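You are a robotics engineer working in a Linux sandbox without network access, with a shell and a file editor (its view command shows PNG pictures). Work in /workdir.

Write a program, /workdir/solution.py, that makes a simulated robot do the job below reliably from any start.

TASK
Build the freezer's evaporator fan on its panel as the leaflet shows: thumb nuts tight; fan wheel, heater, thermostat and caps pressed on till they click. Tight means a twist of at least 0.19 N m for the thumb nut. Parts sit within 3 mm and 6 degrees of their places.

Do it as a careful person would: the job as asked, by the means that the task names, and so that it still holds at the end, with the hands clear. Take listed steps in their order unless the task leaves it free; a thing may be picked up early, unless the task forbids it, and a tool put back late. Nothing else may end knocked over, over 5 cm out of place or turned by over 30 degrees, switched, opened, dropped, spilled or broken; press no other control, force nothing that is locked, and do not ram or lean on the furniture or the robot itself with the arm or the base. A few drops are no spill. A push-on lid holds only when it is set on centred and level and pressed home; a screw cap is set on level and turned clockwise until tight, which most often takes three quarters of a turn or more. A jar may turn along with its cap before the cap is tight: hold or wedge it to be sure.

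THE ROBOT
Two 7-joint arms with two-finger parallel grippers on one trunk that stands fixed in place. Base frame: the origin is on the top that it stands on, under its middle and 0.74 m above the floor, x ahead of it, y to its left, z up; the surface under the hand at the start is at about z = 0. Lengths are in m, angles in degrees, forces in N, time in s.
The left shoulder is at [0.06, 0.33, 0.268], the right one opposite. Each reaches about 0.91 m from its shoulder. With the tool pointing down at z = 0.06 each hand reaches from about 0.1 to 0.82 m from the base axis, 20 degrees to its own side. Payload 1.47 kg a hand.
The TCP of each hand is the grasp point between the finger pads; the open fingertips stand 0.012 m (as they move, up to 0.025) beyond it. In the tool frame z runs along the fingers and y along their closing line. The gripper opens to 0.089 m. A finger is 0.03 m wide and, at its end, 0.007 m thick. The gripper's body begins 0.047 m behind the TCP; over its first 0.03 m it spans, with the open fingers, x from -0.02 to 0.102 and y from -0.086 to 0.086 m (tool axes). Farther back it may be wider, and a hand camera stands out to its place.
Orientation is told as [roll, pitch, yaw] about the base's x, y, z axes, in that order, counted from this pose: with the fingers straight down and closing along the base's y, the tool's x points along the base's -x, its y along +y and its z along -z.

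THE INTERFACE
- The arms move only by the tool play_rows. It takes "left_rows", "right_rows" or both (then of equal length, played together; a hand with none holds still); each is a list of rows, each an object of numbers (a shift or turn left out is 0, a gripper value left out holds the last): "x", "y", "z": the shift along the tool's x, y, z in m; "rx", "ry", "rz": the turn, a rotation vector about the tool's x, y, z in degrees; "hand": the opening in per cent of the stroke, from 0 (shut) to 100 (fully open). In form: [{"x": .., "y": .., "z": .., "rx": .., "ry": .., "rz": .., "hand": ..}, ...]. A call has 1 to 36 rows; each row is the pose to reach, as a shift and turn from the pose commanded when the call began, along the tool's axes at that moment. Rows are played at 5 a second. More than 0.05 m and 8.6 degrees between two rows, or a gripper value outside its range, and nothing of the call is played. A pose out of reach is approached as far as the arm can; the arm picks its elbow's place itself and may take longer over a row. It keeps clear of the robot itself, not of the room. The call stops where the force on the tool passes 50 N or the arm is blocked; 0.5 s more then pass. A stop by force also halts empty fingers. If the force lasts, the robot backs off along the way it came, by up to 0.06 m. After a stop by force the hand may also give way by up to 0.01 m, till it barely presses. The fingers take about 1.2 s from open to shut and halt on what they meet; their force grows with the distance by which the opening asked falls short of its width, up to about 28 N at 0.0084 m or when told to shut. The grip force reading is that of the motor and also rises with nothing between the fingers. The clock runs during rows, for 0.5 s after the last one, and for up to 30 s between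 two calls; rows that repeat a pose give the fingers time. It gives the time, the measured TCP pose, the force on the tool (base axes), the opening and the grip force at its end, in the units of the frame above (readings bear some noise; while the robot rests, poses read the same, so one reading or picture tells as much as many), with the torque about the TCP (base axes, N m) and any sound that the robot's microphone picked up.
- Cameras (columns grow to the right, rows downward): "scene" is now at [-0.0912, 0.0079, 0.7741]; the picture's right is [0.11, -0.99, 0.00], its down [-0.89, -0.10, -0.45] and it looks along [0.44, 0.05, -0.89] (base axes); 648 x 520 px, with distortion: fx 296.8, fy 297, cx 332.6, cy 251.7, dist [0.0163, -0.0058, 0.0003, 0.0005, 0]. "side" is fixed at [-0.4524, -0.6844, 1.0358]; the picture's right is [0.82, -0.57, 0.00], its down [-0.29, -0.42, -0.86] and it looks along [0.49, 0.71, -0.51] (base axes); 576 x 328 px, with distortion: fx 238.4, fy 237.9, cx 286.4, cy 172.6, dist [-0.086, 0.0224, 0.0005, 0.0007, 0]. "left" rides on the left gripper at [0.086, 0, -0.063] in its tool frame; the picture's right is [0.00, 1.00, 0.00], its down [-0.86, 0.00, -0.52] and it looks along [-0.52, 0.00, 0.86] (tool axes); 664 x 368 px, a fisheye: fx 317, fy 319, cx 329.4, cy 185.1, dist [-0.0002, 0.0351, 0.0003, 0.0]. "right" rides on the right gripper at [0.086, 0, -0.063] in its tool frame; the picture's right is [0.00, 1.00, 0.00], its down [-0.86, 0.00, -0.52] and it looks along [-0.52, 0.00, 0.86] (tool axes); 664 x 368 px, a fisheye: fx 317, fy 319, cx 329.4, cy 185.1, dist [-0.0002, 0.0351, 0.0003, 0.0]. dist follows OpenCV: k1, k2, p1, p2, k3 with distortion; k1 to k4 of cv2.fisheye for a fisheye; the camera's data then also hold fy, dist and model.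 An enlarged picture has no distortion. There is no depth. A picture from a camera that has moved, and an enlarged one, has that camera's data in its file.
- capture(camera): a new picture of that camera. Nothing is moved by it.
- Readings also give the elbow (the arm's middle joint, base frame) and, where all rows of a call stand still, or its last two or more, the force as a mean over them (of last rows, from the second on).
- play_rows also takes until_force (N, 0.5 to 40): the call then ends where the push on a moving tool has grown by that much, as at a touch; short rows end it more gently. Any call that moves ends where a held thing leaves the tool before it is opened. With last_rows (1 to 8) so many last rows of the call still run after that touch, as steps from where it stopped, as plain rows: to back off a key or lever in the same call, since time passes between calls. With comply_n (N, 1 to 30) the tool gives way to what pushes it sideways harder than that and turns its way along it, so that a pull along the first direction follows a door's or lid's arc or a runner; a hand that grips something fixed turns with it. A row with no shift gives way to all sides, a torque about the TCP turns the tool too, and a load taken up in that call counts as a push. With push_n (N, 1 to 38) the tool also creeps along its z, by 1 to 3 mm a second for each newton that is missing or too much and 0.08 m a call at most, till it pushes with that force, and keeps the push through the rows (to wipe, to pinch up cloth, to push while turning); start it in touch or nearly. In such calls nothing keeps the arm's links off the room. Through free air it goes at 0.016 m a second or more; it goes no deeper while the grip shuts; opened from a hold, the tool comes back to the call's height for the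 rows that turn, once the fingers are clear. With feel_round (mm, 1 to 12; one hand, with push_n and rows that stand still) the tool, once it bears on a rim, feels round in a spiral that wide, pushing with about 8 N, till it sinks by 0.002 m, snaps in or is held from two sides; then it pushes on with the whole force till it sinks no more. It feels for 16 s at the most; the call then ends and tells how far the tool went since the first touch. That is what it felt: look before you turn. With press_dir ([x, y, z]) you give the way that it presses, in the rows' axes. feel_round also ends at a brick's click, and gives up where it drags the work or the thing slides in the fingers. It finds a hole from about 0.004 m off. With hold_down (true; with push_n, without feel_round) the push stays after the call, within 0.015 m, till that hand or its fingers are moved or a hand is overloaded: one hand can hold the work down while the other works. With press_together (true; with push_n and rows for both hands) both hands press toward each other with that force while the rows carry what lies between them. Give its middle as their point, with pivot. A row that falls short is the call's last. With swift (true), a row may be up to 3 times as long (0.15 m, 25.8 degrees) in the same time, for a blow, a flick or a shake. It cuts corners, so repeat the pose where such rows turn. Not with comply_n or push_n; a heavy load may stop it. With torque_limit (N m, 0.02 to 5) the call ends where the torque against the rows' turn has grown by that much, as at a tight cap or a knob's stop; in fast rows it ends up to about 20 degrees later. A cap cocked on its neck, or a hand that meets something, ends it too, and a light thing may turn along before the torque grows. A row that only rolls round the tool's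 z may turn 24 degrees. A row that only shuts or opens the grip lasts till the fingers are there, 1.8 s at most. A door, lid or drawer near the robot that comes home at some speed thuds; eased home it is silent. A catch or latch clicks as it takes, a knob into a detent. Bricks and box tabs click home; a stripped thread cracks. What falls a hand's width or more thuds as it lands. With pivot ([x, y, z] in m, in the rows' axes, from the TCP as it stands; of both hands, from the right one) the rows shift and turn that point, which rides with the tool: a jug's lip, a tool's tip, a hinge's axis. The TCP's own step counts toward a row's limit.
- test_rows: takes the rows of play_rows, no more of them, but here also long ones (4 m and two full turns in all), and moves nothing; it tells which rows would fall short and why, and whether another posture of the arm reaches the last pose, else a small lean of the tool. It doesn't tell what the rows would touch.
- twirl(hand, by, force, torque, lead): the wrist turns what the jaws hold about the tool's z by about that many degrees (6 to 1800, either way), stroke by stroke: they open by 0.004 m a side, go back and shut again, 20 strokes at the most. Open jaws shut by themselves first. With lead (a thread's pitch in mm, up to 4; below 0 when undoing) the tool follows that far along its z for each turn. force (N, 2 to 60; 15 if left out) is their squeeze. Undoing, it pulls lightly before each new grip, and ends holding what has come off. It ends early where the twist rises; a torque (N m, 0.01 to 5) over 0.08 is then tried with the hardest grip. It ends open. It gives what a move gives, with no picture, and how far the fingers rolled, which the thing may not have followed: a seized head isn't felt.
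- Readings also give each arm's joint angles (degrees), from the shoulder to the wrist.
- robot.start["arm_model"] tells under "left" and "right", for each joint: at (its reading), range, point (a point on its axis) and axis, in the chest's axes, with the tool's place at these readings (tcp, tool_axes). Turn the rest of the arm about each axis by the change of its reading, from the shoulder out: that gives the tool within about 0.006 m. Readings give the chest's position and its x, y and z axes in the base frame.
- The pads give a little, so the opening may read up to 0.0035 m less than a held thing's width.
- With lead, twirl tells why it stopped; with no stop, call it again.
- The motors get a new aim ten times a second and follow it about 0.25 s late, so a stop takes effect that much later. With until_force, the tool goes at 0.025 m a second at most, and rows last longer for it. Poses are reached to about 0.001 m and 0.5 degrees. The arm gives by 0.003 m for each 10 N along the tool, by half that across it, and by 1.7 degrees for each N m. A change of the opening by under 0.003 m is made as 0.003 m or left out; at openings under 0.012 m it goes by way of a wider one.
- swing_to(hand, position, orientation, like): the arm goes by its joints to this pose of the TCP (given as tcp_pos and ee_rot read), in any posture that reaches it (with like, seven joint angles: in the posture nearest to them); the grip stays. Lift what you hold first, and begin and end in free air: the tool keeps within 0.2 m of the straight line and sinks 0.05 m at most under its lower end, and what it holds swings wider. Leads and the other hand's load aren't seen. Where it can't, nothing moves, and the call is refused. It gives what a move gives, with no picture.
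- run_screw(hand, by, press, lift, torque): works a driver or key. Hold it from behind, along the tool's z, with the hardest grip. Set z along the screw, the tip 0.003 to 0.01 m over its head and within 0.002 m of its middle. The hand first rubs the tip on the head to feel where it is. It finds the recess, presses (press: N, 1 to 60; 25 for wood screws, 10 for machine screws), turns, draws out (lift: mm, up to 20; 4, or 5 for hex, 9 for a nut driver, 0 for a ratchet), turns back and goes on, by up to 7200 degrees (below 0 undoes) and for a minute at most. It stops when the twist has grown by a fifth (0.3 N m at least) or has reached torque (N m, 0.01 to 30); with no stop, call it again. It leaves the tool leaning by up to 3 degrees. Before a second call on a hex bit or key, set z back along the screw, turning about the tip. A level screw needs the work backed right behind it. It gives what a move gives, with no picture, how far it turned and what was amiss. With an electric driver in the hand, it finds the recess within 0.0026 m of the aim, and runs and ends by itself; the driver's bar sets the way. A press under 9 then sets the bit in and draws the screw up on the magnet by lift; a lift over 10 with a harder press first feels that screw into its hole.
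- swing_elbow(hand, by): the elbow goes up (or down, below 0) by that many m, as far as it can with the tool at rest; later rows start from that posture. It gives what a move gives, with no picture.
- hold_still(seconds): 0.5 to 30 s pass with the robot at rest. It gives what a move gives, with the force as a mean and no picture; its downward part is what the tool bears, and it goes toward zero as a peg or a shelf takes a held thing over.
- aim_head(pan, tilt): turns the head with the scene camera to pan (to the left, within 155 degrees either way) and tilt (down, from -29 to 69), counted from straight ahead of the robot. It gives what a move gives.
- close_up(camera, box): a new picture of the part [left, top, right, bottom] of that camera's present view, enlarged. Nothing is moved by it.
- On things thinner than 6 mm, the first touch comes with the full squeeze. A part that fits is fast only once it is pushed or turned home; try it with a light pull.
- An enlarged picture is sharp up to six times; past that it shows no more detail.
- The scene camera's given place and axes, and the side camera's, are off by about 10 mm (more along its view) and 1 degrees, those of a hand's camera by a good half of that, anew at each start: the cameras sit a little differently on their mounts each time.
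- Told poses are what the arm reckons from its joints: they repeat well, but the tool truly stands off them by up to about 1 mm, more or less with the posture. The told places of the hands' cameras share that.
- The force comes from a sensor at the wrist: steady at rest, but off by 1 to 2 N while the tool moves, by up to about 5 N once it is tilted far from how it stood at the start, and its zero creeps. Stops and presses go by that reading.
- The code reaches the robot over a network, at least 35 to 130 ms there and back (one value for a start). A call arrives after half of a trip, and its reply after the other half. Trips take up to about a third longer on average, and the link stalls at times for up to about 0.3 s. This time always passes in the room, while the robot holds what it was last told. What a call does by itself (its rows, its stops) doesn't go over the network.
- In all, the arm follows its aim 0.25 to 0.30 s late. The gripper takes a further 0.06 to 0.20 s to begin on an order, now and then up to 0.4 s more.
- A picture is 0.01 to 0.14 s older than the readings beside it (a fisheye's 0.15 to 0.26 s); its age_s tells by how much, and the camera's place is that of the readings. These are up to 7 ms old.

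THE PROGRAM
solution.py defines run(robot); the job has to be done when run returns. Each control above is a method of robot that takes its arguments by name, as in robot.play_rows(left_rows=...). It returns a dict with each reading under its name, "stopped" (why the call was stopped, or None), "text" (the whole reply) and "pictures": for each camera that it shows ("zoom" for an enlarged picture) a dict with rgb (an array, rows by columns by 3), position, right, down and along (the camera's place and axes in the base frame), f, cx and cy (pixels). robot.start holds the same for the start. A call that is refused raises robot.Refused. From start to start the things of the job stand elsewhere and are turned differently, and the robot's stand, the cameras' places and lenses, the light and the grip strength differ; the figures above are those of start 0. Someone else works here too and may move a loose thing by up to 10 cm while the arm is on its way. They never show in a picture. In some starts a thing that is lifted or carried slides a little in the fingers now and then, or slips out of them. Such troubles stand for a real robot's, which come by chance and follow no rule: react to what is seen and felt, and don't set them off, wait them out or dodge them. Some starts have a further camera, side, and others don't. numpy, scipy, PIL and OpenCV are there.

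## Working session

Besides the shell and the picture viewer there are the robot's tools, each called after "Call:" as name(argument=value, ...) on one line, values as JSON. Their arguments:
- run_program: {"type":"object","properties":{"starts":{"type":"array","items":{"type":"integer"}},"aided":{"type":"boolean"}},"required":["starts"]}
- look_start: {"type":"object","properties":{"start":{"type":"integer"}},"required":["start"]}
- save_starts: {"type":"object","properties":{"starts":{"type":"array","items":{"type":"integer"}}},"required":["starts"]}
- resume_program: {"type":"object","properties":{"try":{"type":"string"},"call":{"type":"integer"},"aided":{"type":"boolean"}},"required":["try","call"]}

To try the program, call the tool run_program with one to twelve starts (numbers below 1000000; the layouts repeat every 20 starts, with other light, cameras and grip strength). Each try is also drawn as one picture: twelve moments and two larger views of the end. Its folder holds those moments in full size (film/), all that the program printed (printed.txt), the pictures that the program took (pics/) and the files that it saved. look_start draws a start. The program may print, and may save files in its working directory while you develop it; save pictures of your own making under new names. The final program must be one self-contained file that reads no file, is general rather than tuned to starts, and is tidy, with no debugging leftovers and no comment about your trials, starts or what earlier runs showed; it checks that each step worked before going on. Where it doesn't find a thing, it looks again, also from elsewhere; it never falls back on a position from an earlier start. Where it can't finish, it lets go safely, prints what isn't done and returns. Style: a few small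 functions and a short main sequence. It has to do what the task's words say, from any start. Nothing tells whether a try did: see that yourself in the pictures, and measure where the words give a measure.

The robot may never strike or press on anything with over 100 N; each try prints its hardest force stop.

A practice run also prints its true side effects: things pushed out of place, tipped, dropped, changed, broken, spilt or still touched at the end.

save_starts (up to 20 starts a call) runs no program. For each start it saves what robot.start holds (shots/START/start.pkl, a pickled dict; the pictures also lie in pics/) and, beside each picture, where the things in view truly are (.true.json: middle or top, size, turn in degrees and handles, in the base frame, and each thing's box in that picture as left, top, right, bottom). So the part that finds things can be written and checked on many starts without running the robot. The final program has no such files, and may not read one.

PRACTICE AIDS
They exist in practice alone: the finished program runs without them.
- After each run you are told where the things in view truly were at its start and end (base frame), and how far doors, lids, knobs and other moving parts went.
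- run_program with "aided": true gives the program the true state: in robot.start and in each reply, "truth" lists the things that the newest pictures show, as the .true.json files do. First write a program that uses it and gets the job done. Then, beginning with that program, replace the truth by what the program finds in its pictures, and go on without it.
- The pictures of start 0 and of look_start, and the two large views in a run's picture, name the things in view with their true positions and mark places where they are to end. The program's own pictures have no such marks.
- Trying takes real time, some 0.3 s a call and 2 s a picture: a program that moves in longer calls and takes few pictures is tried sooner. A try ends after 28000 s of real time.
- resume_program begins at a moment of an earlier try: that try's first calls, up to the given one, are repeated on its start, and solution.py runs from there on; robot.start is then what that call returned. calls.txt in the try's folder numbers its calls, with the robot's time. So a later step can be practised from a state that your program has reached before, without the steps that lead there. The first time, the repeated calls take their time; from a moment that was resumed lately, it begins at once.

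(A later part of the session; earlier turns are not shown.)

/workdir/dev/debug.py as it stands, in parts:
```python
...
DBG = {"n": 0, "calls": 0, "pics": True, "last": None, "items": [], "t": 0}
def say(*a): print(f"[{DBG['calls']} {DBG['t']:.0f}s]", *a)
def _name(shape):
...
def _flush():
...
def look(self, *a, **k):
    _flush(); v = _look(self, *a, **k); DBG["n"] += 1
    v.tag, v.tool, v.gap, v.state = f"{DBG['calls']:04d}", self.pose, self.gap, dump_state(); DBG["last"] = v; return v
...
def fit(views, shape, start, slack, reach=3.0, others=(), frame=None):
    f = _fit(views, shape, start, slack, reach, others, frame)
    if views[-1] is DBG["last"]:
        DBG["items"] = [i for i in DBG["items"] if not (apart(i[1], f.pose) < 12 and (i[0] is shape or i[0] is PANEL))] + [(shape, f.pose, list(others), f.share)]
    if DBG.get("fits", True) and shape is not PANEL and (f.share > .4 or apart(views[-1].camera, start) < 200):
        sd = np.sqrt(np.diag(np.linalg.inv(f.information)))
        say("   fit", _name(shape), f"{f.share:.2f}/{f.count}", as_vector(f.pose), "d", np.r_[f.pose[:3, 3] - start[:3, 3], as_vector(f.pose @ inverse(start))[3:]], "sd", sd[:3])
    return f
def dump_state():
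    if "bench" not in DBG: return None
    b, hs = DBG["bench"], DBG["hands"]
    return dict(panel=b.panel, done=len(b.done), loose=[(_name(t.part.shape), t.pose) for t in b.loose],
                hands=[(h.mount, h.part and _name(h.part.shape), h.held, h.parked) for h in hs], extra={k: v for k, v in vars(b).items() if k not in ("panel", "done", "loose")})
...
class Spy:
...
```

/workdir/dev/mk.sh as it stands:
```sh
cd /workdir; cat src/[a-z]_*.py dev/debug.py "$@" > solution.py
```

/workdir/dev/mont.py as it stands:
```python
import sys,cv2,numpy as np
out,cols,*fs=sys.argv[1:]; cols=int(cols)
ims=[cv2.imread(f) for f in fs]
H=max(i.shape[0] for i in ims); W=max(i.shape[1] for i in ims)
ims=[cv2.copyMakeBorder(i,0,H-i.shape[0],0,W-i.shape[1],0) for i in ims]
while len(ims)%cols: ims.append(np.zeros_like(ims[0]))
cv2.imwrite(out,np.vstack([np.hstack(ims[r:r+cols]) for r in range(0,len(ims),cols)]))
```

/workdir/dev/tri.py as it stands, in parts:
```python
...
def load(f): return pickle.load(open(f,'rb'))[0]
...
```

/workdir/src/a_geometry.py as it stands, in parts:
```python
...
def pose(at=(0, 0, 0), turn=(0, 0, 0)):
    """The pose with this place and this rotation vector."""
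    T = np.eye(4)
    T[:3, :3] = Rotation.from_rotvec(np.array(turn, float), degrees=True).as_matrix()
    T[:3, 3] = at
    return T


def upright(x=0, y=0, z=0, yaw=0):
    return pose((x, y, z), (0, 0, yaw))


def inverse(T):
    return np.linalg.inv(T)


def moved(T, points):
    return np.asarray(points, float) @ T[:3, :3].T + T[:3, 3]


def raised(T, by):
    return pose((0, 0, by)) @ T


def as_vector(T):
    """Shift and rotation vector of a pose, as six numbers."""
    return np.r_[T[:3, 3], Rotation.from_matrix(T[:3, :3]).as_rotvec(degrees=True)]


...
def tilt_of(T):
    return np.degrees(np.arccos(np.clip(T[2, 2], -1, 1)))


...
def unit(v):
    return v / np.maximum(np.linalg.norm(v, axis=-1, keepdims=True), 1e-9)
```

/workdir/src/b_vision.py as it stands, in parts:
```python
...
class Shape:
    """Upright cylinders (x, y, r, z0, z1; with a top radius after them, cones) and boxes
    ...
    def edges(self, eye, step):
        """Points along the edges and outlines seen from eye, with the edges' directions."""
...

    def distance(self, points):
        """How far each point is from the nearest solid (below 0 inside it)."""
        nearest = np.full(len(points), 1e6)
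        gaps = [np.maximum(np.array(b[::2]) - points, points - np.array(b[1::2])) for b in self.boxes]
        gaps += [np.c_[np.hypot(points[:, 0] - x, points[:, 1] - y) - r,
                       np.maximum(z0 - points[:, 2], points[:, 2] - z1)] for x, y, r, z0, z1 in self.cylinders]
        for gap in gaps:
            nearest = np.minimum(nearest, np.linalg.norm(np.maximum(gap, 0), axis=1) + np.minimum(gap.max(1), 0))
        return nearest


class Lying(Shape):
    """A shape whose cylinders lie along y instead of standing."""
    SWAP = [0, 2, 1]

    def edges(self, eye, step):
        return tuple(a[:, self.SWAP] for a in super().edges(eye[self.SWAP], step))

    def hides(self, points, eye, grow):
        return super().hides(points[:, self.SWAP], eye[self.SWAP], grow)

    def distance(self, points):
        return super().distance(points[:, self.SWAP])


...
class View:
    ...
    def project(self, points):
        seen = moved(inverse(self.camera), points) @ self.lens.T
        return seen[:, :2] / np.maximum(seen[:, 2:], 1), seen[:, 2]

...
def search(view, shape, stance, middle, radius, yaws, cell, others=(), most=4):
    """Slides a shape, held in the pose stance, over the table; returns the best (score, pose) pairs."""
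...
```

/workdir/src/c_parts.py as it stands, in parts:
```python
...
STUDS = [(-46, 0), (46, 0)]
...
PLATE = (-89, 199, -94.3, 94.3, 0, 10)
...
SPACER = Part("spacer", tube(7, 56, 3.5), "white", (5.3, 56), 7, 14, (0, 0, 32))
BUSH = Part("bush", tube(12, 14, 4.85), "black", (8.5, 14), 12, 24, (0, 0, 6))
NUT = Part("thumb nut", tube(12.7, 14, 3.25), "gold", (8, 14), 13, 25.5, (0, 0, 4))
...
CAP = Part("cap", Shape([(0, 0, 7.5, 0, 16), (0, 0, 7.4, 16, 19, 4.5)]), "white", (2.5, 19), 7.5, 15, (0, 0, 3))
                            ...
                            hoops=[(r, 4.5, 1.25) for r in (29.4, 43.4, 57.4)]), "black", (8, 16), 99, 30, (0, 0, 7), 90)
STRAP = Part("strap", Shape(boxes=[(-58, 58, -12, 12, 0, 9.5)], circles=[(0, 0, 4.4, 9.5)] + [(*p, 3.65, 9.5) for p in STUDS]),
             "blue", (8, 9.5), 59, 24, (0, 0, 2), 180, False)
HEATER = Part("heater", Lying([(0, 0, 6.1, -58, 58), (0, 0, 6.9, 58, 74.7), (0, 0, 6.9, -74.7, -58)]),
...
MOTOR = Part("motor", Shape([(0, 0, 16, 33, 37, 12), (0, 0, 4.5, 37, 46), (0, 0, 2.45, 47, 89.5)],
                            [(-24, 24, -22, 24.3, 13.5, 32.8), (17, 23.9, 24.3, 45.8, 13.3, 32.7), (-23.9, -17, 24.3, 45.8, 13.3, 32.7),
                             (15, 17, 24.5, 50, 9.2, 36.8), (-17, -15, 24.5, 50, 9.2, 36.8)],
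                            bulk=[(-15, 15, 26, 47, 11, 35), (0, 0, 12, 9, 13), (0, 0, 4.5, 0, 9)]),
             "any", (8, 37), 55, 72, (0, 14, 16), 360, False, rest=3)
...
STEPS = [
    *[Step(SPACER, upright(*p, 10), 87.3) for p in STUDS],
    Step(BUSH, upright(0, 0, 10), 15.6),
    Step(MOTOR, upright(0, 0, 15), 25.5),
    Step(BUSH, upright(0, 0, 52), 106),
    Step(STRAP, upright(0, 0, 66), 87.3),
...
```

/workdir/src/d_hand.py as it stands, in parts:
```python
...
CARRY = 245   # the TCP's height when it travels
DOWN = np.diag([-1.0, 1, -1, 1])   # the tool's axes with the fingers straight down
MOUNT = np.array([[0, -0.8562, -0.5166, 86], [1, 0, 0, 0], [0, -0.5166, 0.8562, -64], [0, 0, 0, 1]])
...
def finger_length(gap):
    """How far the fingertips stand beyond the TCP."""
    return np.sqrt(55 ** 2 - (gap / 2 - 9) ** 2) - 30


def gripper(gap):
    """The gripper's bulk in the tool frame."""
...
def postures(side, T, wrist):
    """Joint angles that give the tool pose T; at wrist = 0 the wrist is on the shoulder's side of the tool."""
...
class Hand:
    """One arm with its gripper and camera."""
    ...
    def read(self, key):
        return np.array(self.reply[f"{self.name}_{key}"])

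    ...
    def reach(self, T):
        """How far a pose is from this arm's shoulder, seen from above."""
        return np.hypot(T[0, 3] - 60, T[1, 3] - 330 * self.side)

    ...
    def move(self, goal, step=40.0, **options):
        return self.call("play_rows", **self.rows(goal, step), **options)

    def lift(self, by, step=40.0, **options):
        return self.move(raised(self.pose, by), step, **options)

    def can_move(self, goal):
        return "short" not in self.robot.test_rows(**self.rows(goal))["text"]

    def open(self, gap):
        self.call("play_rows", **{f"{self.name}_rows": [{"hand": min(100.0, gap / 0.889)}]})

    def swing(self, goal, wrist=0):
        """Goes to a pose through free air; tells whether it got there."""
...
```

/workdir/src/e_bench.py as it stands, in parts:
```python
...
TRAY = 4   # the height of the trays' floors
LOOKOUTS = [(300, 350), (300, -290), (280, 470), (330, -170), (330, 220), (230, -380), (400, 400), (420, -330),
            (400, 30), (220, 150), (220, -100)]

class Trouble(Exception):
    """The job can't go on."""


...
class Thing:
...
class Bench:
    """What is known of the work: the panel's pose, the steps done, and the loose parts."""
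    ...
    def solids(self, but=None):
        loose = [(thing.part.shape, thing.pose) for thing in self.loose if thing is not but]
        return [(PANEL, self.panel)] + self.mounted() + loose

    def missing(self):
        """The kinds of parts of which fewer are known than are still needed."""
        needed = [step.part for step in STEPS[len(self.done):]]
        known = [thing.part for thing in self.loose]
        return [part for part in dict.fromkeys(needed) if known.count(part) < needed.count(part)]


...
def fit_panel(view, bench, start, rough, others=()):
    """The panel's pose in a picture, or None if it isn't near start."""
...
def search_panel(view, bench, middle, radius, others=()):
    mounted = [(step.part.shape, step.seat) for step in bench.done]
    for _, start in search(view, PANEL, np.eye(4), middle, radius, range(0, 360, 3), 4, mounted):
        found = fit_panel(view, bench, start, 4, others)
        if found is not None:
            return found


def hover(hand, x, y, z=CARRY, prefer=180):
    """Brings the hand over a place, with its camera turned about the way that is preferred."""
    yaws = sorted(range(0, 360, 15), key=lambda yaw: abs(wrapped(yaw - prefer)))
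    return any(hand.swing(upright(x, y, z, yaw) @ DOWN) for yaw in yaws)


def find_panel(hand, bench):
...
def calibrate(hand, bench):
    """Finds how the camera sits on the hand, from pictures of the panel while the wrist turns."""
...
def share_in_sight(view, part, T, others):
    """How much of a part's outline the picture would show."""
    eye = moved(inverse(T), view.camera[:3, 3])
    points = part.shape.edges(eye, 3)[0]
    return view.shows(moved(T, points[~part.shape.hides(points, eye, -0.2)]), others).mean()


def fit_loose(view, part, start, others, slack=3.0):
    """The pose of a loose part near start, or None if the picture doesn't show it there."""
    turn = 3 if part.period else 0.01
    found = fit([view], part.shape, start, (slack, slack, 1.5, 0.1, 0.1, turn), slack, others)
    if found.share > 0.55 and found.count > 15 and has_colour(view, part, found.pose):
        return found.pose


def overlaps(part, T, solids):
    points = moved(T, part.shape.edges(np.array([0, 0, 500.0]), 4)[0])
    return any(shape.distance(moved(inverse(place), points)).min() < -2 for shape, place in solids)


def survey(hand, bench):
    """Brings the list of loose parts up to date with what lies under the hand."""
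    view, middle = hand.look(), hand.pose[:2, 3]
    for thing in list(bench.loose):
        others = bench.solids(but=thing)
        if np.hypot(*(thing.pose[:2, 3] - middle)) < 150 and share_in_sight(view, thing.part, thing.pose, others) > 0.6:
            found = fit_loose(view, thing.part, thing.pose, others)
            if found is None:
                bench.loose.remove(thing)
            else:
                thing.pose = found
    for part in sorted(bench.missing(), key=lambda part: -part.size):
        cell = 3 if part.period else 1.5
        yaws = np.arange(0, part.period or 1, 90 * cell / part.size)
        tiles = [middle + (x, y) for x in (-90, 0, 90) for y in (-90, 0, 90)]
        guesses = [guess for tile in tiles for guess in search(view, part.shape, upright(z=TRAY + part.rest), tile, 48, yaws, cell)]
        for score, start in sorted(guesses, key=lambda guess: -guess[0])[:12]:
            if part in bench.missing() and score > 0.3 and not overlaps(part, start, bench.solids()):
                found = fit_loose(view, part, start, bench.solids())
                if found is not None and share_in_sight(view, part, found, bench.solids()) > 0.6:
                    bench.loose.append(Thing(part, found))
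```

```bash
cd /workdir; python3 - <<'E'
import re
s=open('src/b_vision.py').read()
a=s.index("    def distance(self, points):"); b=s.index("class Lying")
s=s[:a]+'''    def distances(self, points):
        """How near the points come to each of its solids (below 0: inside it)."""
        gaps = [np.maximum(np.array(b[::2]) - points, points - np.array(b[1::2])) for b in self.boxes]
        gaps += [np.c_[np.hypot(points[:, 0] - x, points[:, 1] - y) - r,
                       np.maximum(z0 - points[:, 2], points[:, 2] - z1)] for x, y, r, z0, z1 in self.cylinders]
        return np.array([(np.linalg.norm(np.maximum(gap, 0), axis=1) + np.minimum(gap.max(1), 0)).min() for gap in gaps])


'''+s[b:]
s=s.replace('''    def distance(self, points):
        return super().distance(points[:, self.SWAP])''','''    def distances(self, points):
        return super().distances(points[:, self.SWAP])''')
open('src/b_vision.py','w').write(s)
s=open('src/c_parts.py').read()
s=s.replace("Shape(boxes=[(-58, 58, -12, 12, 0, 9.5)], circles=[(0, 0, 4.4, 9.5)] + [(*p, 3.65, 9.5) for p in STUDS])","Shape(boxes=[(-57.85, 57.85, -11.9, 11.9, -0.4, 9)], circles=[(0, 0, 4.4, 9)] + [(*p, 3.65, 9) for p in STUDS])").replace("(8, 9.5)","(8, 9)")
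open('src/c_parts.py','w').write(s)
s=open('src/e_bench.py').read()
a=s.index("LOOKOUTS ="); b=s.index("class Trouble")
s=s[:a]+'''TILES = np.array([(x, y) for x in range(100, 600, 90) for y in range(-630, 700, 90)])
LOOKOUTS = [(330, 330, 90), (330, -230, 270), (330, 460, 90), (330, -110, 270), (330, 200, 90), (330, -360, 270),
            (420, 330, 180), (420, -260, 180), (300, 420, 270), (300, -330, 90), (330, 60, 90), (330, 60, 270)]


'''+s[b:]
a=s.index("def overlaps(")
s=s[:a]+'''def overlaps(part, T, solids):
    points = part.shape.edges(np.array([0, 0, 500.0]), 4)[0]
    points = moved(T, np.vstack([points, points * (0.5, 0.5, 0) + (0, 0, 2)]))
    return any(shape.distances(moved(inverse(place), points)).min() < -1.2 for shape, place in solids)


def survey(hand, bench):
    """Brings the list of loose parts up to date with what the hand's camera sees."""
    view, middle = hand.look(), hand.pose[:2, 3]
    for thing in list(bench.loose):
        others = bench.solids(but=thing)
        if np.hypot(*(thing.pose[:2, 3] - middle)) < 150 and share_in_sight(view, thing.part, thing.pose, others) > 0.6:
            found = fit_loose(view, thing.part, thing.pose, others)
            if found is None:
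                bench.loose.remove(thing)
            else:
                thing.pose = found
    pixels = view.project(np.c_[TILES, np.zeros(len(TILES))])[0] / view.rgb.shape[1::-1]
    tiles = TILES[(np.abs(pixels - 0.5) < 0.6).all(1) & (np.hypot(*(TILES - middle).T) < 230)]
    for part in sorted(bench.missing(), key=lambda part: -part.size):
        cell = 3 if part.period else 1.5
        yaws = np.arange(0, part.period or 1, 110 * cell / part.size)
        guesses = [guess for tile in tiles for guess in search(view, part.shape, upright(z=TRAY + part.rest), tile, 46, yaws, cell)]
        for score, start in sorted(guesses, key=lambda guess: -guess[0])[:12]:
            if part in bench.missing() and score > 0.3 and not overlaps(part, start, bench.solids()):
                found = fit_loose(view, part, start, bench.solids(), least=0.65)
                if found is not None and share_in_sight(view, part, found, bench.solids()) > 0.6:
                    bench.loose.append(Thing(part, found))
'''
s=s.replace("def fit_loose(view, part, start, others, slack=3.0):","def fit_loose(view, part, start, others, slack=3.0, least=0.55):").replace("found.share > 0.55 and found.count > 15","found.share > least and found.count > 15")
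open('src/e_bench.py','w').write(s)
s=open('dev/debug.py').read()
s=s.replace('''def say(*a): print(f"[{DBG['calls']} {DBG['t']:.0f}s]", *a)''','''_LOG = open("log.txt", "w", buffering=1)
def say(*a): print(f"[{DBG['calls']} {DBG['t']:.0f}s]", *a, file=_LOG)''')
open('dev/debug.py','w').write(s)
E
cat > src/f_work.py <<'E'


# ---------------------------------------------------------------- choosing a way to hold

ROBOT = Shape(bulk=[(60, 330, 62, 0, 350), (60, -330, 62, 0, 350), (-100, 100, -35, 35, 0, 800)])
LEAFLET = Shape(bulk=[(0, 200, -230, 230, -50, 450)])
OPENING = 11   # how much wider than a part the jaws stand to take it or to let it go


def obstacles(bench, but=None):
    """What a hand must keep off. The leaflet leans back somewhere behind the panel."""
    corners = moved(bench.panel, [(x, y, 0) for x in PLATE[:2] for y in PLATE[2:4]])
    leaflet = pose((max(500, corners[:, 0].max() + 15), corners[:, 1].mean(), 0), (0, 15, 0))
    return bench.solids(but) + [(ROBOT, np.eye(4)), (LEAFLET, leaflet)]


def crowding(T, gap, solids):
    """A cost that grows as the gripper's underside comes close to things."""
    underside = [(x, y, z1) for x0, x1, y0, y1, _, z1 in gripper(gap)
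                 for x in np.linspace(x0, x1, int(x1 - x0) // 4 + 2) for y in np.linspace(y0, y1, int(y1 - y0) // 4 + 2)]
    points = moved(T, underside)
    distances = np.concatenate([shape.distances(moved(inverse(place), points)) for shape, place in solids])
    return 100 * np.exp(-np.maximum(distances, -6) / 2).sum()


def overhead(T):
    return raised(T, CARRY - T[2, 3])


def arrive(hand, goals, gap, solids, dislike=lambda T: 0):
    """Brings the hand over the best of these poses, in a posture in which it can go down to it; returns which."""
    options = []
    for k, goal in enumerate(goals):
        cost = crowding(goal, gap, solids) + dislike(goal) + 2 * (180 - tilt_of(goal))
        near = hand.reach(goal @ upright(z=-247)) < (215 if goal[2, 3] < 120 else 200)
        for wrist, extra in ((0, 150 * near), (150 * hand.side, 25), (-150 * hand.side, 40)):
            joints = [postures(hand.side, T, wrist) for T in (goal, overhead(goal))]
            if all(joints):
                options.append((cost + extra + 12 * (joints[0][0][6] / 170) ** 4, k, wrist))
    for _, k, wrist in sorted(options)[:8]:
        if hand.swing(overhead(goals[k]), wrist) and hand.can_move(goals[k]):
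            return k
    raise Trouble("the arm can't get there")


def grips(part, leans):
    """Poses of the tool that hold a part, in the part's frame."""
    turns = range(0, 360, 15) if part.round_grip else (part.across, part.across + 180)
    return [pose(part.tips) @ upright(z=15 * abs(np.sin(np.radians(lean))), yaw=turn) @ pose(turn=(0, lean, 0))
            @ upright(z=finger_length(part.width)) @ DOWN for turn in turns for lean in leans]


# ---------------------------------------------------------------- taking a part

def take(hand, bench, thing):
    """Picks a loose part up; tells whether that worked."""
    part = thing.part
    options = grips(part, (0, -12) if hand.reach(thing.pose) < 150 and part is not NUT else (0,))
    gap = part.width + OPENING
    grip = options[arrive(hand, [thing.pose @ option for option in options], gap, obstacles(bench, thing))]
    survey(hand, bench)
    if thing not in bench.loose:
        return False
    hand.open(gap)
    hand.move(raised(thing.pose @ grip, 40))
    view = hand.look(moved(thing.pose, (0, 0, part.patch[1] / 2)), 2 * max(part.size, part.patch[1] / 2) + 30)
    found = fit_loose(view, part, thing.pose, bench.solids(but=thing))
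    if found is not None and not hand.move(found @ grip, 5, until_force=6):
        hand.open(0)
        if abs(hand.gap - part.width) < 4:
            hand.part, hand.held = part, inverse(hand.pose) @ found
        else:
            hand.open(gap)
    bench.loose.remove(thing)
    hand.lift(20, 8)
    hand.move(overhead(hand.pose))
    return hand.part is not None


# ---------------------------------------------------------------- putting it on

def measure_held(hand, bench):
    """Measures how the part sits between the fingers."""
    part, T = hand.part, hand.pose @ hand.held
    middle, size = moved(T, (0, 0, part.patch[1] / 2)), 2 * max(part.size, part.patch[1] / 2) + 16
    views = [hand.look(middle + side * hand.pose[:3, 1], size) for side in ((-50, 50) if part.size > 80 else (0,))]
    tips = hand.pose @ upright(z=finger_length(part.width) - 5)
    found = fit(views, part.shape, T, (2, 0.7, 1, 0.5, 2, 1.5 if part.period else 0.01), 1.5, bench.solids(), tips)
    hand.held = inverse(hand.pose) @ found.pose


def measure_panel(hand, bench, rough=0):
    view, held = hand.look(), [(hand.part.shape, hand.pose @ hand.held)] if hand.part else []
    found = fit_panel(view, bench, bench.panel, rough, held)
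    if found is None:
        found = search_panel(view, bench, bench.panel[:2, 3], 130, held)
    if found is None:
        raise Trouble("the panel is lost")
    bench.panel = found


def height(hand, bench):
    """The held part's height in the panel's frame."""
    return (inverse(bench.panel) @ hand.pose @ hand.held)[2, 3]


def line_up(hand, bench, step):
    """Brings the held part just over its seat; returns the seat, turned as the part is."""
    def goal(seat, z):
        return bench.panel @ raised(seat, z - seat[2, 3]) @ inverse(hand.held)

    def facing_away(T):
        return 4 * (1 + unit(moved(bench.panel, (20, 0, 0)) - T[:3, 3]) @ T[:3, 0])

    seats = [step.seat @ upright(yaw=turn) for turn in range(0, 360, step.part.period or 15)]
    goals = [goal(seat, seat[2, 3]) for seat in seats]
    seat = seats[arrive(hand, goals, step.part.width + OPENING, obstacles(bench), facing_away)]
    for rough, over in ((1.5, 28), (0, 5)):
        measure_held(hand, bench)
        measure_panel(hand, bench, rough)
        hand.move(goal(seat, step.entry + over), 40 if rough else 8)
    measure_held(hand, bench)
    measure_panel(hand, bench)
    return seat


def put_on(hand, bench, step):
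    seat = line_up(hand, bench, step)

    def sink(z, pace, force):
        return hand.move(bench.panel @ raised(seat, z - seat[2, 3]) @ inverse(hand.held), pace, until_force=force)

    sink(step.entry + 1.5, 1, 6)
    if not sink(max(step.entry - 4, seat[2, 3] - 1.5), 0.8, 6) and step.entry - 4 > seat[2, 3]:
        if step.entry - 8 < seat[2, 3] or not sink(seat[2, 3] + 3, 4, 8):
            sink(seat[2, 3] - 2, 0.8, 6)
    return seat


def let_go(hand):
    hand.open(hand.part.width + OPENING)
    hand.part = hand.held = None
    hand.lift(25, 10)
E
cat > dev/e4.py <<'E'
def run(robot):
    robot = Spy(robot)
    left, right = Hand(robot, "left"), Hand(robot, "right"); bench = Bench()
    try:
        hover(left, 240, 520, 300, 180)
        find_panel(right, bench); calibrate(right, bench); say("mount", as_vector(right.mount @ inverse(MOUNT)), as_vector(bench.panel))
        hover(right, 330, -230, CARRY, 270); survey(right, bench); say([p.name for p in bench.missing()])
        hover(right, 240, -520, 300, 180)
        calibrate(left, bench); say("mount", as_vector(left.mount @ inverse(MOUNT)), as_vector(bench.panel))
        hover(left, 330, 330, CARRY, 90); survey(left, bench); say([p.name for p in bench.missing()])
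        for step in STEPS[:6]:
            say("=====", step.part.name); DBG["s"] = dump_state()
            thing = next(t for t in bench.loose if t.part is step.part)
            if not take(left, bench, thing): break
            put_on(left, bench, step)
            say("height", height(left, bench), step.seat[2, 3], as_vector(inverse(bench.panel @ step.seat) @ left.pose @ left.held))
            if height(left, bench) > step.seat[2, 3] + 2.5: left.look(); break
            let_go(left); bench.done.append(step); left.look(); left.move(overhead(left.pose))
    finally: _flush()
E
sh dev/mk.sh dev/e4.py; cat > dev/reach.py <<'E'
exec(open('/workdir/dev/lib.py').read())
import json
for k in range(20):
    th={}
    for f in glob.glob(f'/workdir/shots/{k}/pics/*.true.json'):
        for t in json.load(open(f))['things']: th.setdefault(t['name'],t)
    p=th['fan panel']; P=upright(p['centre'][0]*1000,p['centre'][1]*1000,0,p['yaw'])@pose((-55,0,0))
    r=[(np.hypot(*((P@s.seat)[:2,3]-(60,330 if s.part in(SPACER,BUSH,MOTOR,STRAP,NUT,CAP) else -330))),s.part.name) for s in STEPS]
    print(k,P[:2,3].round(),p['yaw'],min(r)[0].round(),min(r)[1],max(r)[0].round(),max(r)[1],np.max([(P@s.seat)[0,3] for s in STEPS]).round(),np.min([(P@s.seat)[0,3] for s in STEPS]).round())
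E
python3 dev/reach.py
```

```text
0 [316.  18.] 167.0 314.0 cap 517.0 grommet 392.0 142.0
1 [212.  43.] 13.0 251.0 cap 540.0 thermostat 372.0 136.0
2 [286.  38.] -170.0 285.0 cap 522.0 grommet 360.0 123.0
3 [291.  86.] -87.0 246.0 cap 564.0 grommet 358.0 224.0
4 [373.  86.] -78.0 307.0 cap 611.0 grommet 448.0 297.0
5 [411.  74.] -176.0 344.0 cap 625.0 grommet 479.0 242.0
6 [375.  16.] 153.0 367.0 cap 548.0 grommet 461.0 209.0
7 [391.  44.] -169.0 347.0 cap 590.0 grommet 466.0 229.0
8 [373.  81.] -95.0 312.0 cap 605.0 grommet 442.0 303.0
9 [276.  50.] 169.0 264.0 cap 519.0 grommet 351.0 102.0
10 [331.  78.] -86.0 280.0 cap 580.0 grommet 399.0 263.0
11 [194.  63.] -34.0 213.0 cap 496.0 grommet 353.0 106.0
12 [292.  88.] -87.0 245.0 cap 567.0 grommet 359.0 225.0
13 [401.  51.] 178.0 351.0 cap 602.0 grommet 467.0 229.0
14 [305.  63.] 178.0 272.0 cap 551.0 grommet 371.0 133.0
15 [340. -21.] 169.0 329.0 thermostat 540.0 cap 415.0 166.0
16 [369.  38.] -177.0 335.0 cap 571.0 grommet 436.0 200.0
17 [319.  96.] -152.0 270.0 cap 586.0 grommet 405.0 181.0
18 [287.   5.] 152.0 311.0 cap 483.0 cap 373.0 121.0
19 [330. 153.] 169.0 242.0 cap 635.0 grommet 405.0 156.0
```

Call:
run_program(starts=[3])

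```text
start 3: the program ran to its end; ended at 201 s after 116 calls; force stops 0; side effects: none; picture: runs/009_start3/film.png
truly, at the start (base frame, m): fan panel middle [0.294, 0.031, 0.073], turned -87.0 degrees; motor bush middle [0.312, 0.434, 0.011], turned -81.0 degrees; motor bush middle [0.321, 0.377, 0.011], turned -81.0 degrees; fan motor middle [0.367, 0.298, 0.053], turned -81.0 degrees; long spacer middle [0.371, 0.445, 0.032], turned -81.0 degrees; long spacer middle [0.379, 0.39, 0.032], turned -81.0 degrees; motor strap middle [0.221, 0.301, 0.009], turned -81.0 degrees; fan guard middle [0.376, -0.24, 0.012], turned -90.0 degrees; red grommet middle [0.251, -0.379, 0.01], turned -62.0 degrees; red grommet middle [0.238, -0.332, 0.01], turned -115.0 degrees; red grommet middle [0.221, -0.298, 0.01], turned -90.0 degrees; red grommet middle [0.184, -0.296, 0.01], turned 157.0 degrees; thumb nut middle [0.255, 0.422, 0.011], turned -81.0 degrees; thumb nut middle [0.2, 0.414, 0.011], turned -81.0 degrees; evaporator fan wheel middle [0.22, -0.214, 0.019], turned -90.0 degrees; push cap middle [0.271, 0.339, 0.014], turned -81.0 degrees
truly, at the end (base frame, m): fan panel middle [0.294, 0.031, 0.073], turned -87.0 degrees; motor bush middle [0.291, 0.085, 0.022], turned 171.0 degrees; motor bush middle [0.321, 0.376, 0.011], turned -81.0 degrees; fan motor middle [0.368, 0.298, 0.053], turned -81.0 degrees; long spacer middle [0.294, 0.04, 0.04], turned -79.0 degrees; long spacer middle [0.289, 0.133, 0.04], turned -94.0 degrees; motor strap middle [0.221, 0.301, 0.009], turned -81.0 degrees; fan guard middle [0.376, -0.24, 0.012], turned -90.0 degrees; red grommet middle [0.251, -0.379, 0.01], turned -62.0 degrees; red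 grommet middle [0.238, -0.332, 0.01], turned -115.0 degrees; red grommet middle [0.221, -0.298, 0.01], turned -90.0 degrees; red grommet middle [0.184, -0.296, 0.01], turned 157.0 degrees; thumb nut middle [0.255, 0.422, 0.011], turned -81.0 degrees; thumb nut middle [0.2, 0.414, 0.011], turned -81.0 degrees; evaporator fan wheel middle [0.22, -0.214, 0.019], turned -90.0 degrees; push cap middle [0.271, 0.339, 0.014], turned -81.0 degrees
solution.py:92: RuntimeWarning: divide by zero encountered in scalar divide
  grazing = (r0 + (r1 - r0) * (eye[2] - z0) / (z1 - z0)) / np.hypot(eye[0] - x, eye[1] - y)
```

```bash
cd /workdir/runs/009_start3; sed -n '/===== spacer/,$p' log.txt | grep -v "fit \(CAP\|NUT\|STRAP\|MOTOR\)" | cut -c1-190 | sed 's/  */ /g' | awk 'NR<=48 || /===== bush/{p=1} /===== spacer/&&NR>5{p=0} p' | head -120; grep -n "mount\|^\[[0-9 s]*\] \[" log.txt
```

```text
[24 73s] ===== spacer
[25 82s] swing_to left [379.5 390.5 245.2] [0.1, -0.1, -120.1] F [-0.1, -0.4, 0.1] gap 88.8 [-11 -29 0 141 0 68 49]
[27 82s] fit BUSH 0.93/56 [312.63 434.78 3.7 0. -0. -0. ] d [-0.28 0.2 -0.02 0. -0. 0. ] sd [0.55 0.24 1.38]
[27 82s] fit BUSH 1.00/55 [320.84 377.25 3.27 0. -0. 0. ] d [-0.37 0.16 -0.43 0. -0. 0. ] sd [0.52 0.45 1.38]
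[27 82s] fit SPACER 0.75/64 [379.42 390.46 3.84 -0. 0.01 -0. ] d [-0.06 -0.04 -0.32 -0.01 0. 0. ] sd [0.32 0.48 1.42]
[27 82s] fit SPACER 0.72/64 [371.51 444.92 3.87 0.01 0.01 0. ] d [-0.22 0.06 -0.18 0.01 0.01 -0. ] sd [0.35 0.21 1.42]
[28 85s] play_rows left [379.2 390.5 245. ] [0.0, -0.1, -120.2] F [0.0, -0.5, 0.1] gap 24.8 
[29 87s] play_rows left [378.9 390.5 100.7] [-0.1, 0.2, -119.8] F [0.1, -0.3, -0.1] gap 24.8 
[30 87s] fit SPACER 0.96/233 [379.07 389.55 3.86 0.19 0.16 0. ] d [-0.35 -0.91 0.02 0.2 0.16 -0. ] sd [0.07 0.12 0.2 ]
[31 90s] play_rows left {'until_force': 6} [379.9 389.4 60.9] [0.0, 0.2, -119.8] F [0.0, -0.4, 0.2] gap 24.8 
[32 91s] play_rows left [380. 389.4 60.9] [0.0, 0.2, -119.8] F [0.1, -0.4, 0.2] gap 14.0 
[33 93s] play_rows left [380.7 389.8 81.1] [0.0, 0.2, -119.8] F [0.1, -0.3, -0.3] gap 14.0 
[34 94s] play_rows left [380.2 389.7 244.8] [0.0, -0.2, -120.2] F [0.3, -0.3, -0.1] gap 14.0 
[35 97s] swing_to left [289. 132.2 244.5] [0.2, 0.2, -131.9] F [0.1, -0.2, -0.3] gap 14.0 [ 38 -34 2 145 1 69 88]
[37 97s] fit SPACER 0.94/166 [288.65 131.35 187.01 0.27 -0.2 -12.1 ] d [ 0.39 -1.06 -0.45 0.16 -0.19 0. ] sd [0.18 0.03 0.16]
[38 97s] fit PANEL_DETAILS 0.76/741 [290.21 86.3 -0.12 0.23 0.11 -87.13] d [ 0.08 0.28 0.45 0.09 -0.02 0.04] sd [0.08 0.05 0.22]
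[39 99s] play_rows left [288.4 133.5 173.3] [0.2, 0.2, -131.9] F [0.0, -0.3, 0.0] gap 14.0 
[40 99s] fit SPACER 0.94/167 [288.1 132.7 115.92 0.25 -0.17 -12.1 ] d [ 0.04 0.05 0.11 -0.02 0.02 -0. ] sd [0.17 0.02 0.15]
[41 99s] fit PANEL_DETAILS 0.77/786 [290.43 86.55 0.13 0.18 0.1 -87.09] d [ 0.22 0.25 0.25 -0.04 0.03 0.04] sd [0.06 0.04 0.12]
[42 102s] play_rows left [288.4 132.9 149.4] [-0.1, -0.1, -131.9] F [0.3, -0.5, 0.1] gap 14.0 
[43 102s] fit SPACER 0.96/167 [287.69 132.08 92.04 0.17 0.25 -12.1 ] d [ 0.01 0. 0.01 -0.01 0. 0. ] sd [0.17 0.02 0.15]
[44 102s] fit PANEL_DETAILS 0.80/735 [290.25 86.26 -0.06 0.19 0.13 -87.09] d [-0.18 -0.29 -0.19 0.03 0.01 0. ] sd [0.06 0.03 0.11]
[45 104s] play_rows left {'until_force': 6} [288.4 132.7 146.6] [0.3, 0.2, -131.9] F [0.3, -0.4, 0.2] gap 14.0 
[46 107s] play_rows left {'until_force': 6} [288.3 132.8 140.8] [-0.1, -0.1, -131.9] F [0.5, -0.2, 0.1] gap 14.0 
[47 111s] play_rows left {'until_force': 8} [288.2 131.8 70.6] [0.2, 0.1, -131.9] F [0.4, 0.1, -0.1] gap 14.0 
[48 113s] play_rows left {'until_force': 6} [288.2 132.7 69.1] [0.2, 0.1, -131.9] F [-0.3, -0.5, 0.7] gap 14.0 stopped in row 7 (left hand): the force on the tool changed by as much as was
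[48 113s] height 11.632301088212621 10.0 [ 0.33 -0.08 1.63 0.04 -0.12 74.99]
[49 114s] play_rows left [288.2 132.7 69. ] [0.2, 0.1, -131.9] F [0.2, -0.6, 0.4] gap 24.8 
[50 116s] play_rows left [288.1 132. 93.9] [0.2, 0.1, -131.9] F [0.2, -0.6, 0.0] gap 24.8 
[52 118s] play_rows left [288.3 132.6 245. ] [0.2, 0.2, -131.9] F [-0.1, -0.5, 0.0] gap 24.8 
[53 121s] swing_to left [371.4 445.2 245.4] [-0.1, -0.1, -164.9] F [0.3, -0.5, -0.1] gap 24.8 [-20 -28 -1 140 0 68 -5]
[55 121s] fit BUSH 0.96/54 [312.07 434.72 3.52 0.01 -0. -0. ] d [-0.56 -0.06 -0.18 0. 0. 0. ] sd [0.69 0.27 1.38]
[55 121s] fit BUSH 0.96/53 [320.1 377.06 2.9 0. -0. -0. ] d [-0.74 -0.2 -0.37 -0. 0. 0. ] sd [0.66 0.48 1.38]
[55 121s] fit SPACER 0.72/64 [370.91 445.05 3.66 0.02 0.01 0. ] d [-0.6 0.13 -0.22 0.01 0. -0. ] sd [0.53 0.25 1.43]
[56 122s] play_rows left [371.5 444.7 245.2] [-0.2, -0.1, -164.9] F [0.1, -0.6, -0.2] gap 24.8 
[57 124s] play_rows left [371.3 445. 100. ] [0.0, 0.0, -165.0] F [0.2, -0.3, 0.3] gap 24.8 
[58 124s] fit SPACER 0.88/233 [371.2 443.99 3.98 0.06 0.05 0. ] d [ 0.29 -1.06 0.32 0.04 0.03 0. ] sd [0.13 0.05 0.2 ]
[59 127s] play_rows left {'until_force': 6} [371.2 443.3 61.3] [0.0, 0.0, -165.0] F [-0.1, -0.5, 0.3] gap 24.8 
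[60 129s] play_rows left [371.1 443.5 61.2] [0.0, 0.0, -165.1] F [-0.1, -0.6, 0.3] gap 14.0 
[61 130s] play_rows left [371.5 443.5 80.9] [0.0, 0.0, -165.1] F [0.3, -0.2, -0.3] gap 14.0 
[62 132s] play_rows left [370.6 443.7 245.4] [-0.1, 0.0, -165.0] F [0.1, -0.6, -0.3] gap 14.0 
[63 134s] swing_to left [292.1 39. 244.9] [0.0, 0.1, -162.6] F [0.1, 0.0, -0.1] gap 14.0 [ 49 -20 2 134 1 66 68]
[65 134s] fit SPACER 0.95/166 [292.08 38.89 187.27 0.39 -0.27 2.5 ] d [-0.2 -0.63 -0.41 0.31 -0.21 0. ] sd [0.17 0.03 0.15]
[66 134s] fit PANEL_DETAILS 0.74/824 [291.02 85.75 0.62 0.29 0.07 -87.64] d [-0.07 -0.03 0.3 -0.03 0.04 0. ] sd [0.06 0.05 0.2 ]
[67 137s] play_rows left [292.4 40.8 173.7] [0.0, 0.1, -162.1] F [0.2, -0.5, 0.2] gap 14.0 
[68 137s] fit SPACER 0.96/167 [292.38 40.71 116.07 0.38 -0.24 3. ] d [-0. 0.02 0. -0.02 0.02 -0. ] sd [0.16 0.02 0.14]
[69 137s] fit PANEL_DETAILS 0.79/843 [290.62 86.26 0.11 0.19 0.07 -87.12] d [-0.4 0.51 -0.51 -0.07 0.06 0.52] sd [0.05 0.04 0.13]
[70 139s] play_rows left [293.2 40.1 149.5] [0.4, -0.1, -162.7] F [0.0, -0.6, 0.2] gap 14.0 
[71 139s] fit SPACER 0.94/166 [293.1 39.55 91.89 -0.09 -0.14 2.4 ] d [ 0. -0.02 0.02 -0.03 0.03 -0. ] sd [0.17 0.02 0.15]
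[72 139s] fit PANEL_DETAILS 0.80/840 [290.74 86.04 0.14 0.15 0.04 -87.2 ] d [ 0.13 -0.22 0.03 -0.04 0.01 -0.08] sd [0.04 0.03 0.1 ]
[73 142s] play_rows left {'until_force': 6} [293.8 39.6 146.3] [-0.3, -0.4, -162.1] F [0.4, -0.7, 0.3] gap 14.0 
[74 144s] play_rows left {'until_force': 6} [292.8 40.9 141.6] [0.3, -0.1, -162.1] F [0.3, -0.2, 0.2] gap 14.0 
[75 148s] play_rows left {'until_force': 8} [292.8 40.4 70.3] [0.3, -0.2, -162.2] F [0.2, -0.5, 0.3] gap 14.0 
[76 150s] play_rows left {'until_force': 6} [293.1 40. 69.3] [0.3, -0.2, -162.7] F [0.2, -0.3, 0.7] gap 14.0 stopped in row 7 (left hand): the force on the tool changed by as much as was
[76 150s] height 11.647675516994347 10.0 [ 0.54 -0.13 1.65 -0.16 -0.07 89.6 ]
[77 152s] play_rows left [293.1 40. 69.2] [0.3, -0.2, -162.7] F [0.2, -0.7, -0.1] gap 24.8 
[78 153s] play_rows left [293.5 40.1 94.5] [0.4, -0.1, -162.6] F [0.4, -0.4, -0.1] gap 24.8 
[80 155s] play_rows left [293.4 39.7 244.2] [0.3, -0.1, -162.6] F [0.3, -0.4, 0.1] gap 24.8 
[80 155s] ===== bush
[81 158s] swing_to left [311.7 434.7 245.2] [0.2, 0.1, -165.1] F [0.3, -0.5, -0.1] gap 24.8 [-22 -41 -1 149 0 72 -7]
[83 158s] fit BUSH 0.84/55 [311.91 434.29 3.49 0.01 -0. -0. ] d [-0.16 -0.44 -0.03 0. -0. -0. ] sd [0.44 0.25 1.4 ]
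[83 158s] fit BUSH 0.93/56 [320.01 376.57 2.76 0. -0. 0. ] d [-0.09 -0.49 -0.14 0. -0. -0. ] sd [0.39 0.42 1.38]
[84 160s] play_rows left [311.6 434.7 244.8] [0.1, 0.1, -165.1] F [0.4, -0.8, 0.1] gap 34.8 
[85 161s] play_rows left [311.9 434.3 74.5] [-0.2, 0.0, -165.0] F [0.0, -0.5, 0.0] gap 34.8 
[86 161s] fit BUSH 1.00/348 [311.72 432.78 3.28 0.06 0.03 -0. ] d [-0.19 -1.5 -0.22 0.05 0.03 0. ] sd [0.06 0.02 0.08]
[87 165s] play_rows left {'until_force': 6} [311.6 432.7 34. ] [-0.1, 0.0, -165.0] F [0.0, -0.3, 0.2] gap 34.8 
[88 166s] play_rows left [311.7 432.7 34.1] [-0.1, 0.0, -165.0] F [0.4, 0.1, 0.2] gap 20.4 
[89 168s] play_rows left [311.6 432.7 54.3] [-0.2, 0.0, -165.0] F [0.2, -0.5, -0.2] gap 20.4 
[90 169s] play_rows left [311.9 433.7 245.1] [-0.1, 0.0, -164.9] F [0.1, -0.3, -0.3] gap 20.4 
[91 172s] swing_to left [290.5 85.5 245. ] [0.0, -0.1, 92.9] F [0.2, -0.3, -0.1] gap 20.4 [ 47 -27 0 140 0 67 -40]
[93 172s] fit BUSH 0.46/341 [ 290.63 86.82 213.27 0.43 0.03 -102.1 ] d [ 0.11 1.3 -0.9 0.15 -0.31 -0. ] sd [0.14 0.03 0.14]
[94 172s] fit PANEL_DETAILS 0.77/656 [290.61 86.67 0.09 0.24 0.05 -87.15] d [-0.16 0.04 0.16 0.03 0.09 0. ] sd [0.05 0.06 0.21]
[95 175s] play_rows left [290. 86.1 75.3] [0.1, 0.0, 92.9] F [0.2, -0.3, -0.2] gap 20.4 
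[96 175s] fit BUSH 0.49/325 [ 289.76 89.94 41.41 0.96 1.53 -102.1 ] d [-0.33 2.58 -2.16 1.41 0.37 -0. ] sd [0.16 0.03 0.16]
[97 175s] fit PANEL_DETAILS 0.79/351 [289.52 86.51 0.53 0.17 0.06 -87.14] d [-1.09 -0.16 0.44 -0.04 0.05 0.01] sd [0.07 0.05 0.12]
[98 177s] play_rows left [290.5 83.4 55.2] [-0.2, 1.5, 92.9] F [0.0, -0.7, 0.2] gap 20.4 
[99 177s] fit BUSH 0.28/105 [ 290.39 85.73 20.56 0.36 0.33 -102.1 ] d [-0.08 -0.62 -0.65 0.33 0.12 -0. ] sd [0.37 0.07 0.37]
[100 177s] fit PANEL_DETAILS 0.82/223 [289.74 86.07 0.92 0.11 0.05 -87.12] d [ 0.22 -0.44 0.39 -0.05 0.03 0.02] sd [0.12 0.05 0.17]
[101 180s] play_rows left {'until_force': 6} [289.7 83.2 52.7] [-0.2, 1.5, 92.9] F [0.2, -0.5, 0.0] gap 20.4 
[102 182s] play_rows left {'until_force': 6} [289.8 84.3 47.2] [-0.2, 1.9, 92.9] F [0.0, -0.7, 0.1] gap 20.4 
[103 183s] play_rows left {'until_force': 6} [289.9 84.2 46.9] [-0.2, 1.9, 92.9] F [-0.1, -0.6, 0.0] gap 20.4 stopped in row 3 (left hand): the force on the tool changed by as much as was
[103 183s] height 11.332023601531148 10.0 [ -0.24 0.08 1.33 0.06 -0.08 -14.98]
[104 184s] play_rows left [289.9 84.2 46.8] [-0.2, 1.9, 92.9] F [-0.1, -0.5, -0.1] gap 34.4 
[105 186s] play_rows left [290.6 84.6 71.5] [-0.2, 1.9, 92.9] F [0.1, -0.4, 0.0] gap 34.4 
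[107 188s] play_rows left [290.6 84.8 245.5] [-0.1, 2.1, 92.5] F [0.3, -0.6, 0.0] gap 34.4 
[107 188s] ===== motor
[108 190s] swing_to left [365.7 297.5 245. ] [0.0, 0.0, 98.0] F [0.0, -0.6, -0.1] gap 34.4 [ 7 -33 -1 144 0 69 -76]
[110 190s] fit BUSH 0.85/54 [321.36 377.94 2.5 0. -0. 0. ] d [ 1.34 1.37 -0.26 0. -0. 0. ] sd [0.38 0.81 1.39]
[111 192s] play_rows left [365.8 297. 244.9] [0.0, -0.1, 98.4] F [0.1, -0.6, 0.1] gap 83.2 
[112 194s] play_rows left [366.6 298.4 79.9] [0.1, 0.0, 98.3] F [0.1, -0.7, 0.0] gap 83.2 
[114 197s] play_rows left {'until_force': 6} [366.5 298.2 51. ] [0.0, 0.1, 97.7] F [-1.1, -0.2, 0.8] gap 83.2 stopped in row 9 (left hand): the force on the tool changed by as much as was 
[115 199s] play_rows left [367. 298.1 71.1] [-0.1, 0.0, 97.8] F [0.2, -0.4, -0.5] gap 83.2 
[116 201s] play_rows left [367.4 298.2 245.1] [-0.1, 0.0, 97.9] F [-0.1, -0.5, -0.4] gap 83.2 
12:[11 32s] mount [ 2.56 -2.31  4.    0.19  0.15  0.03] [291.36  86.24   0.     0.     0.   -86.11]
33:[13 37s] ['spacer', 'bush', 'motor', 'strap', 'thumb nut', 'cap']
43:[22 67s] mount [-2.34  1.16  1.79 -0.62 -0.29 -0.02] [290.77  86.93   0.     0.     0.   -87.07]
57:[24 73s] []
```

```bash
cd /workdir/runs/009_start3; python3 ../../dev/mont.py ../../viz/a.png 3 v0043.jpg v0044.jpg v0093.jpg v0099.jpg v0100.jpg v0106.jpg
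```

```text
(no output)
```

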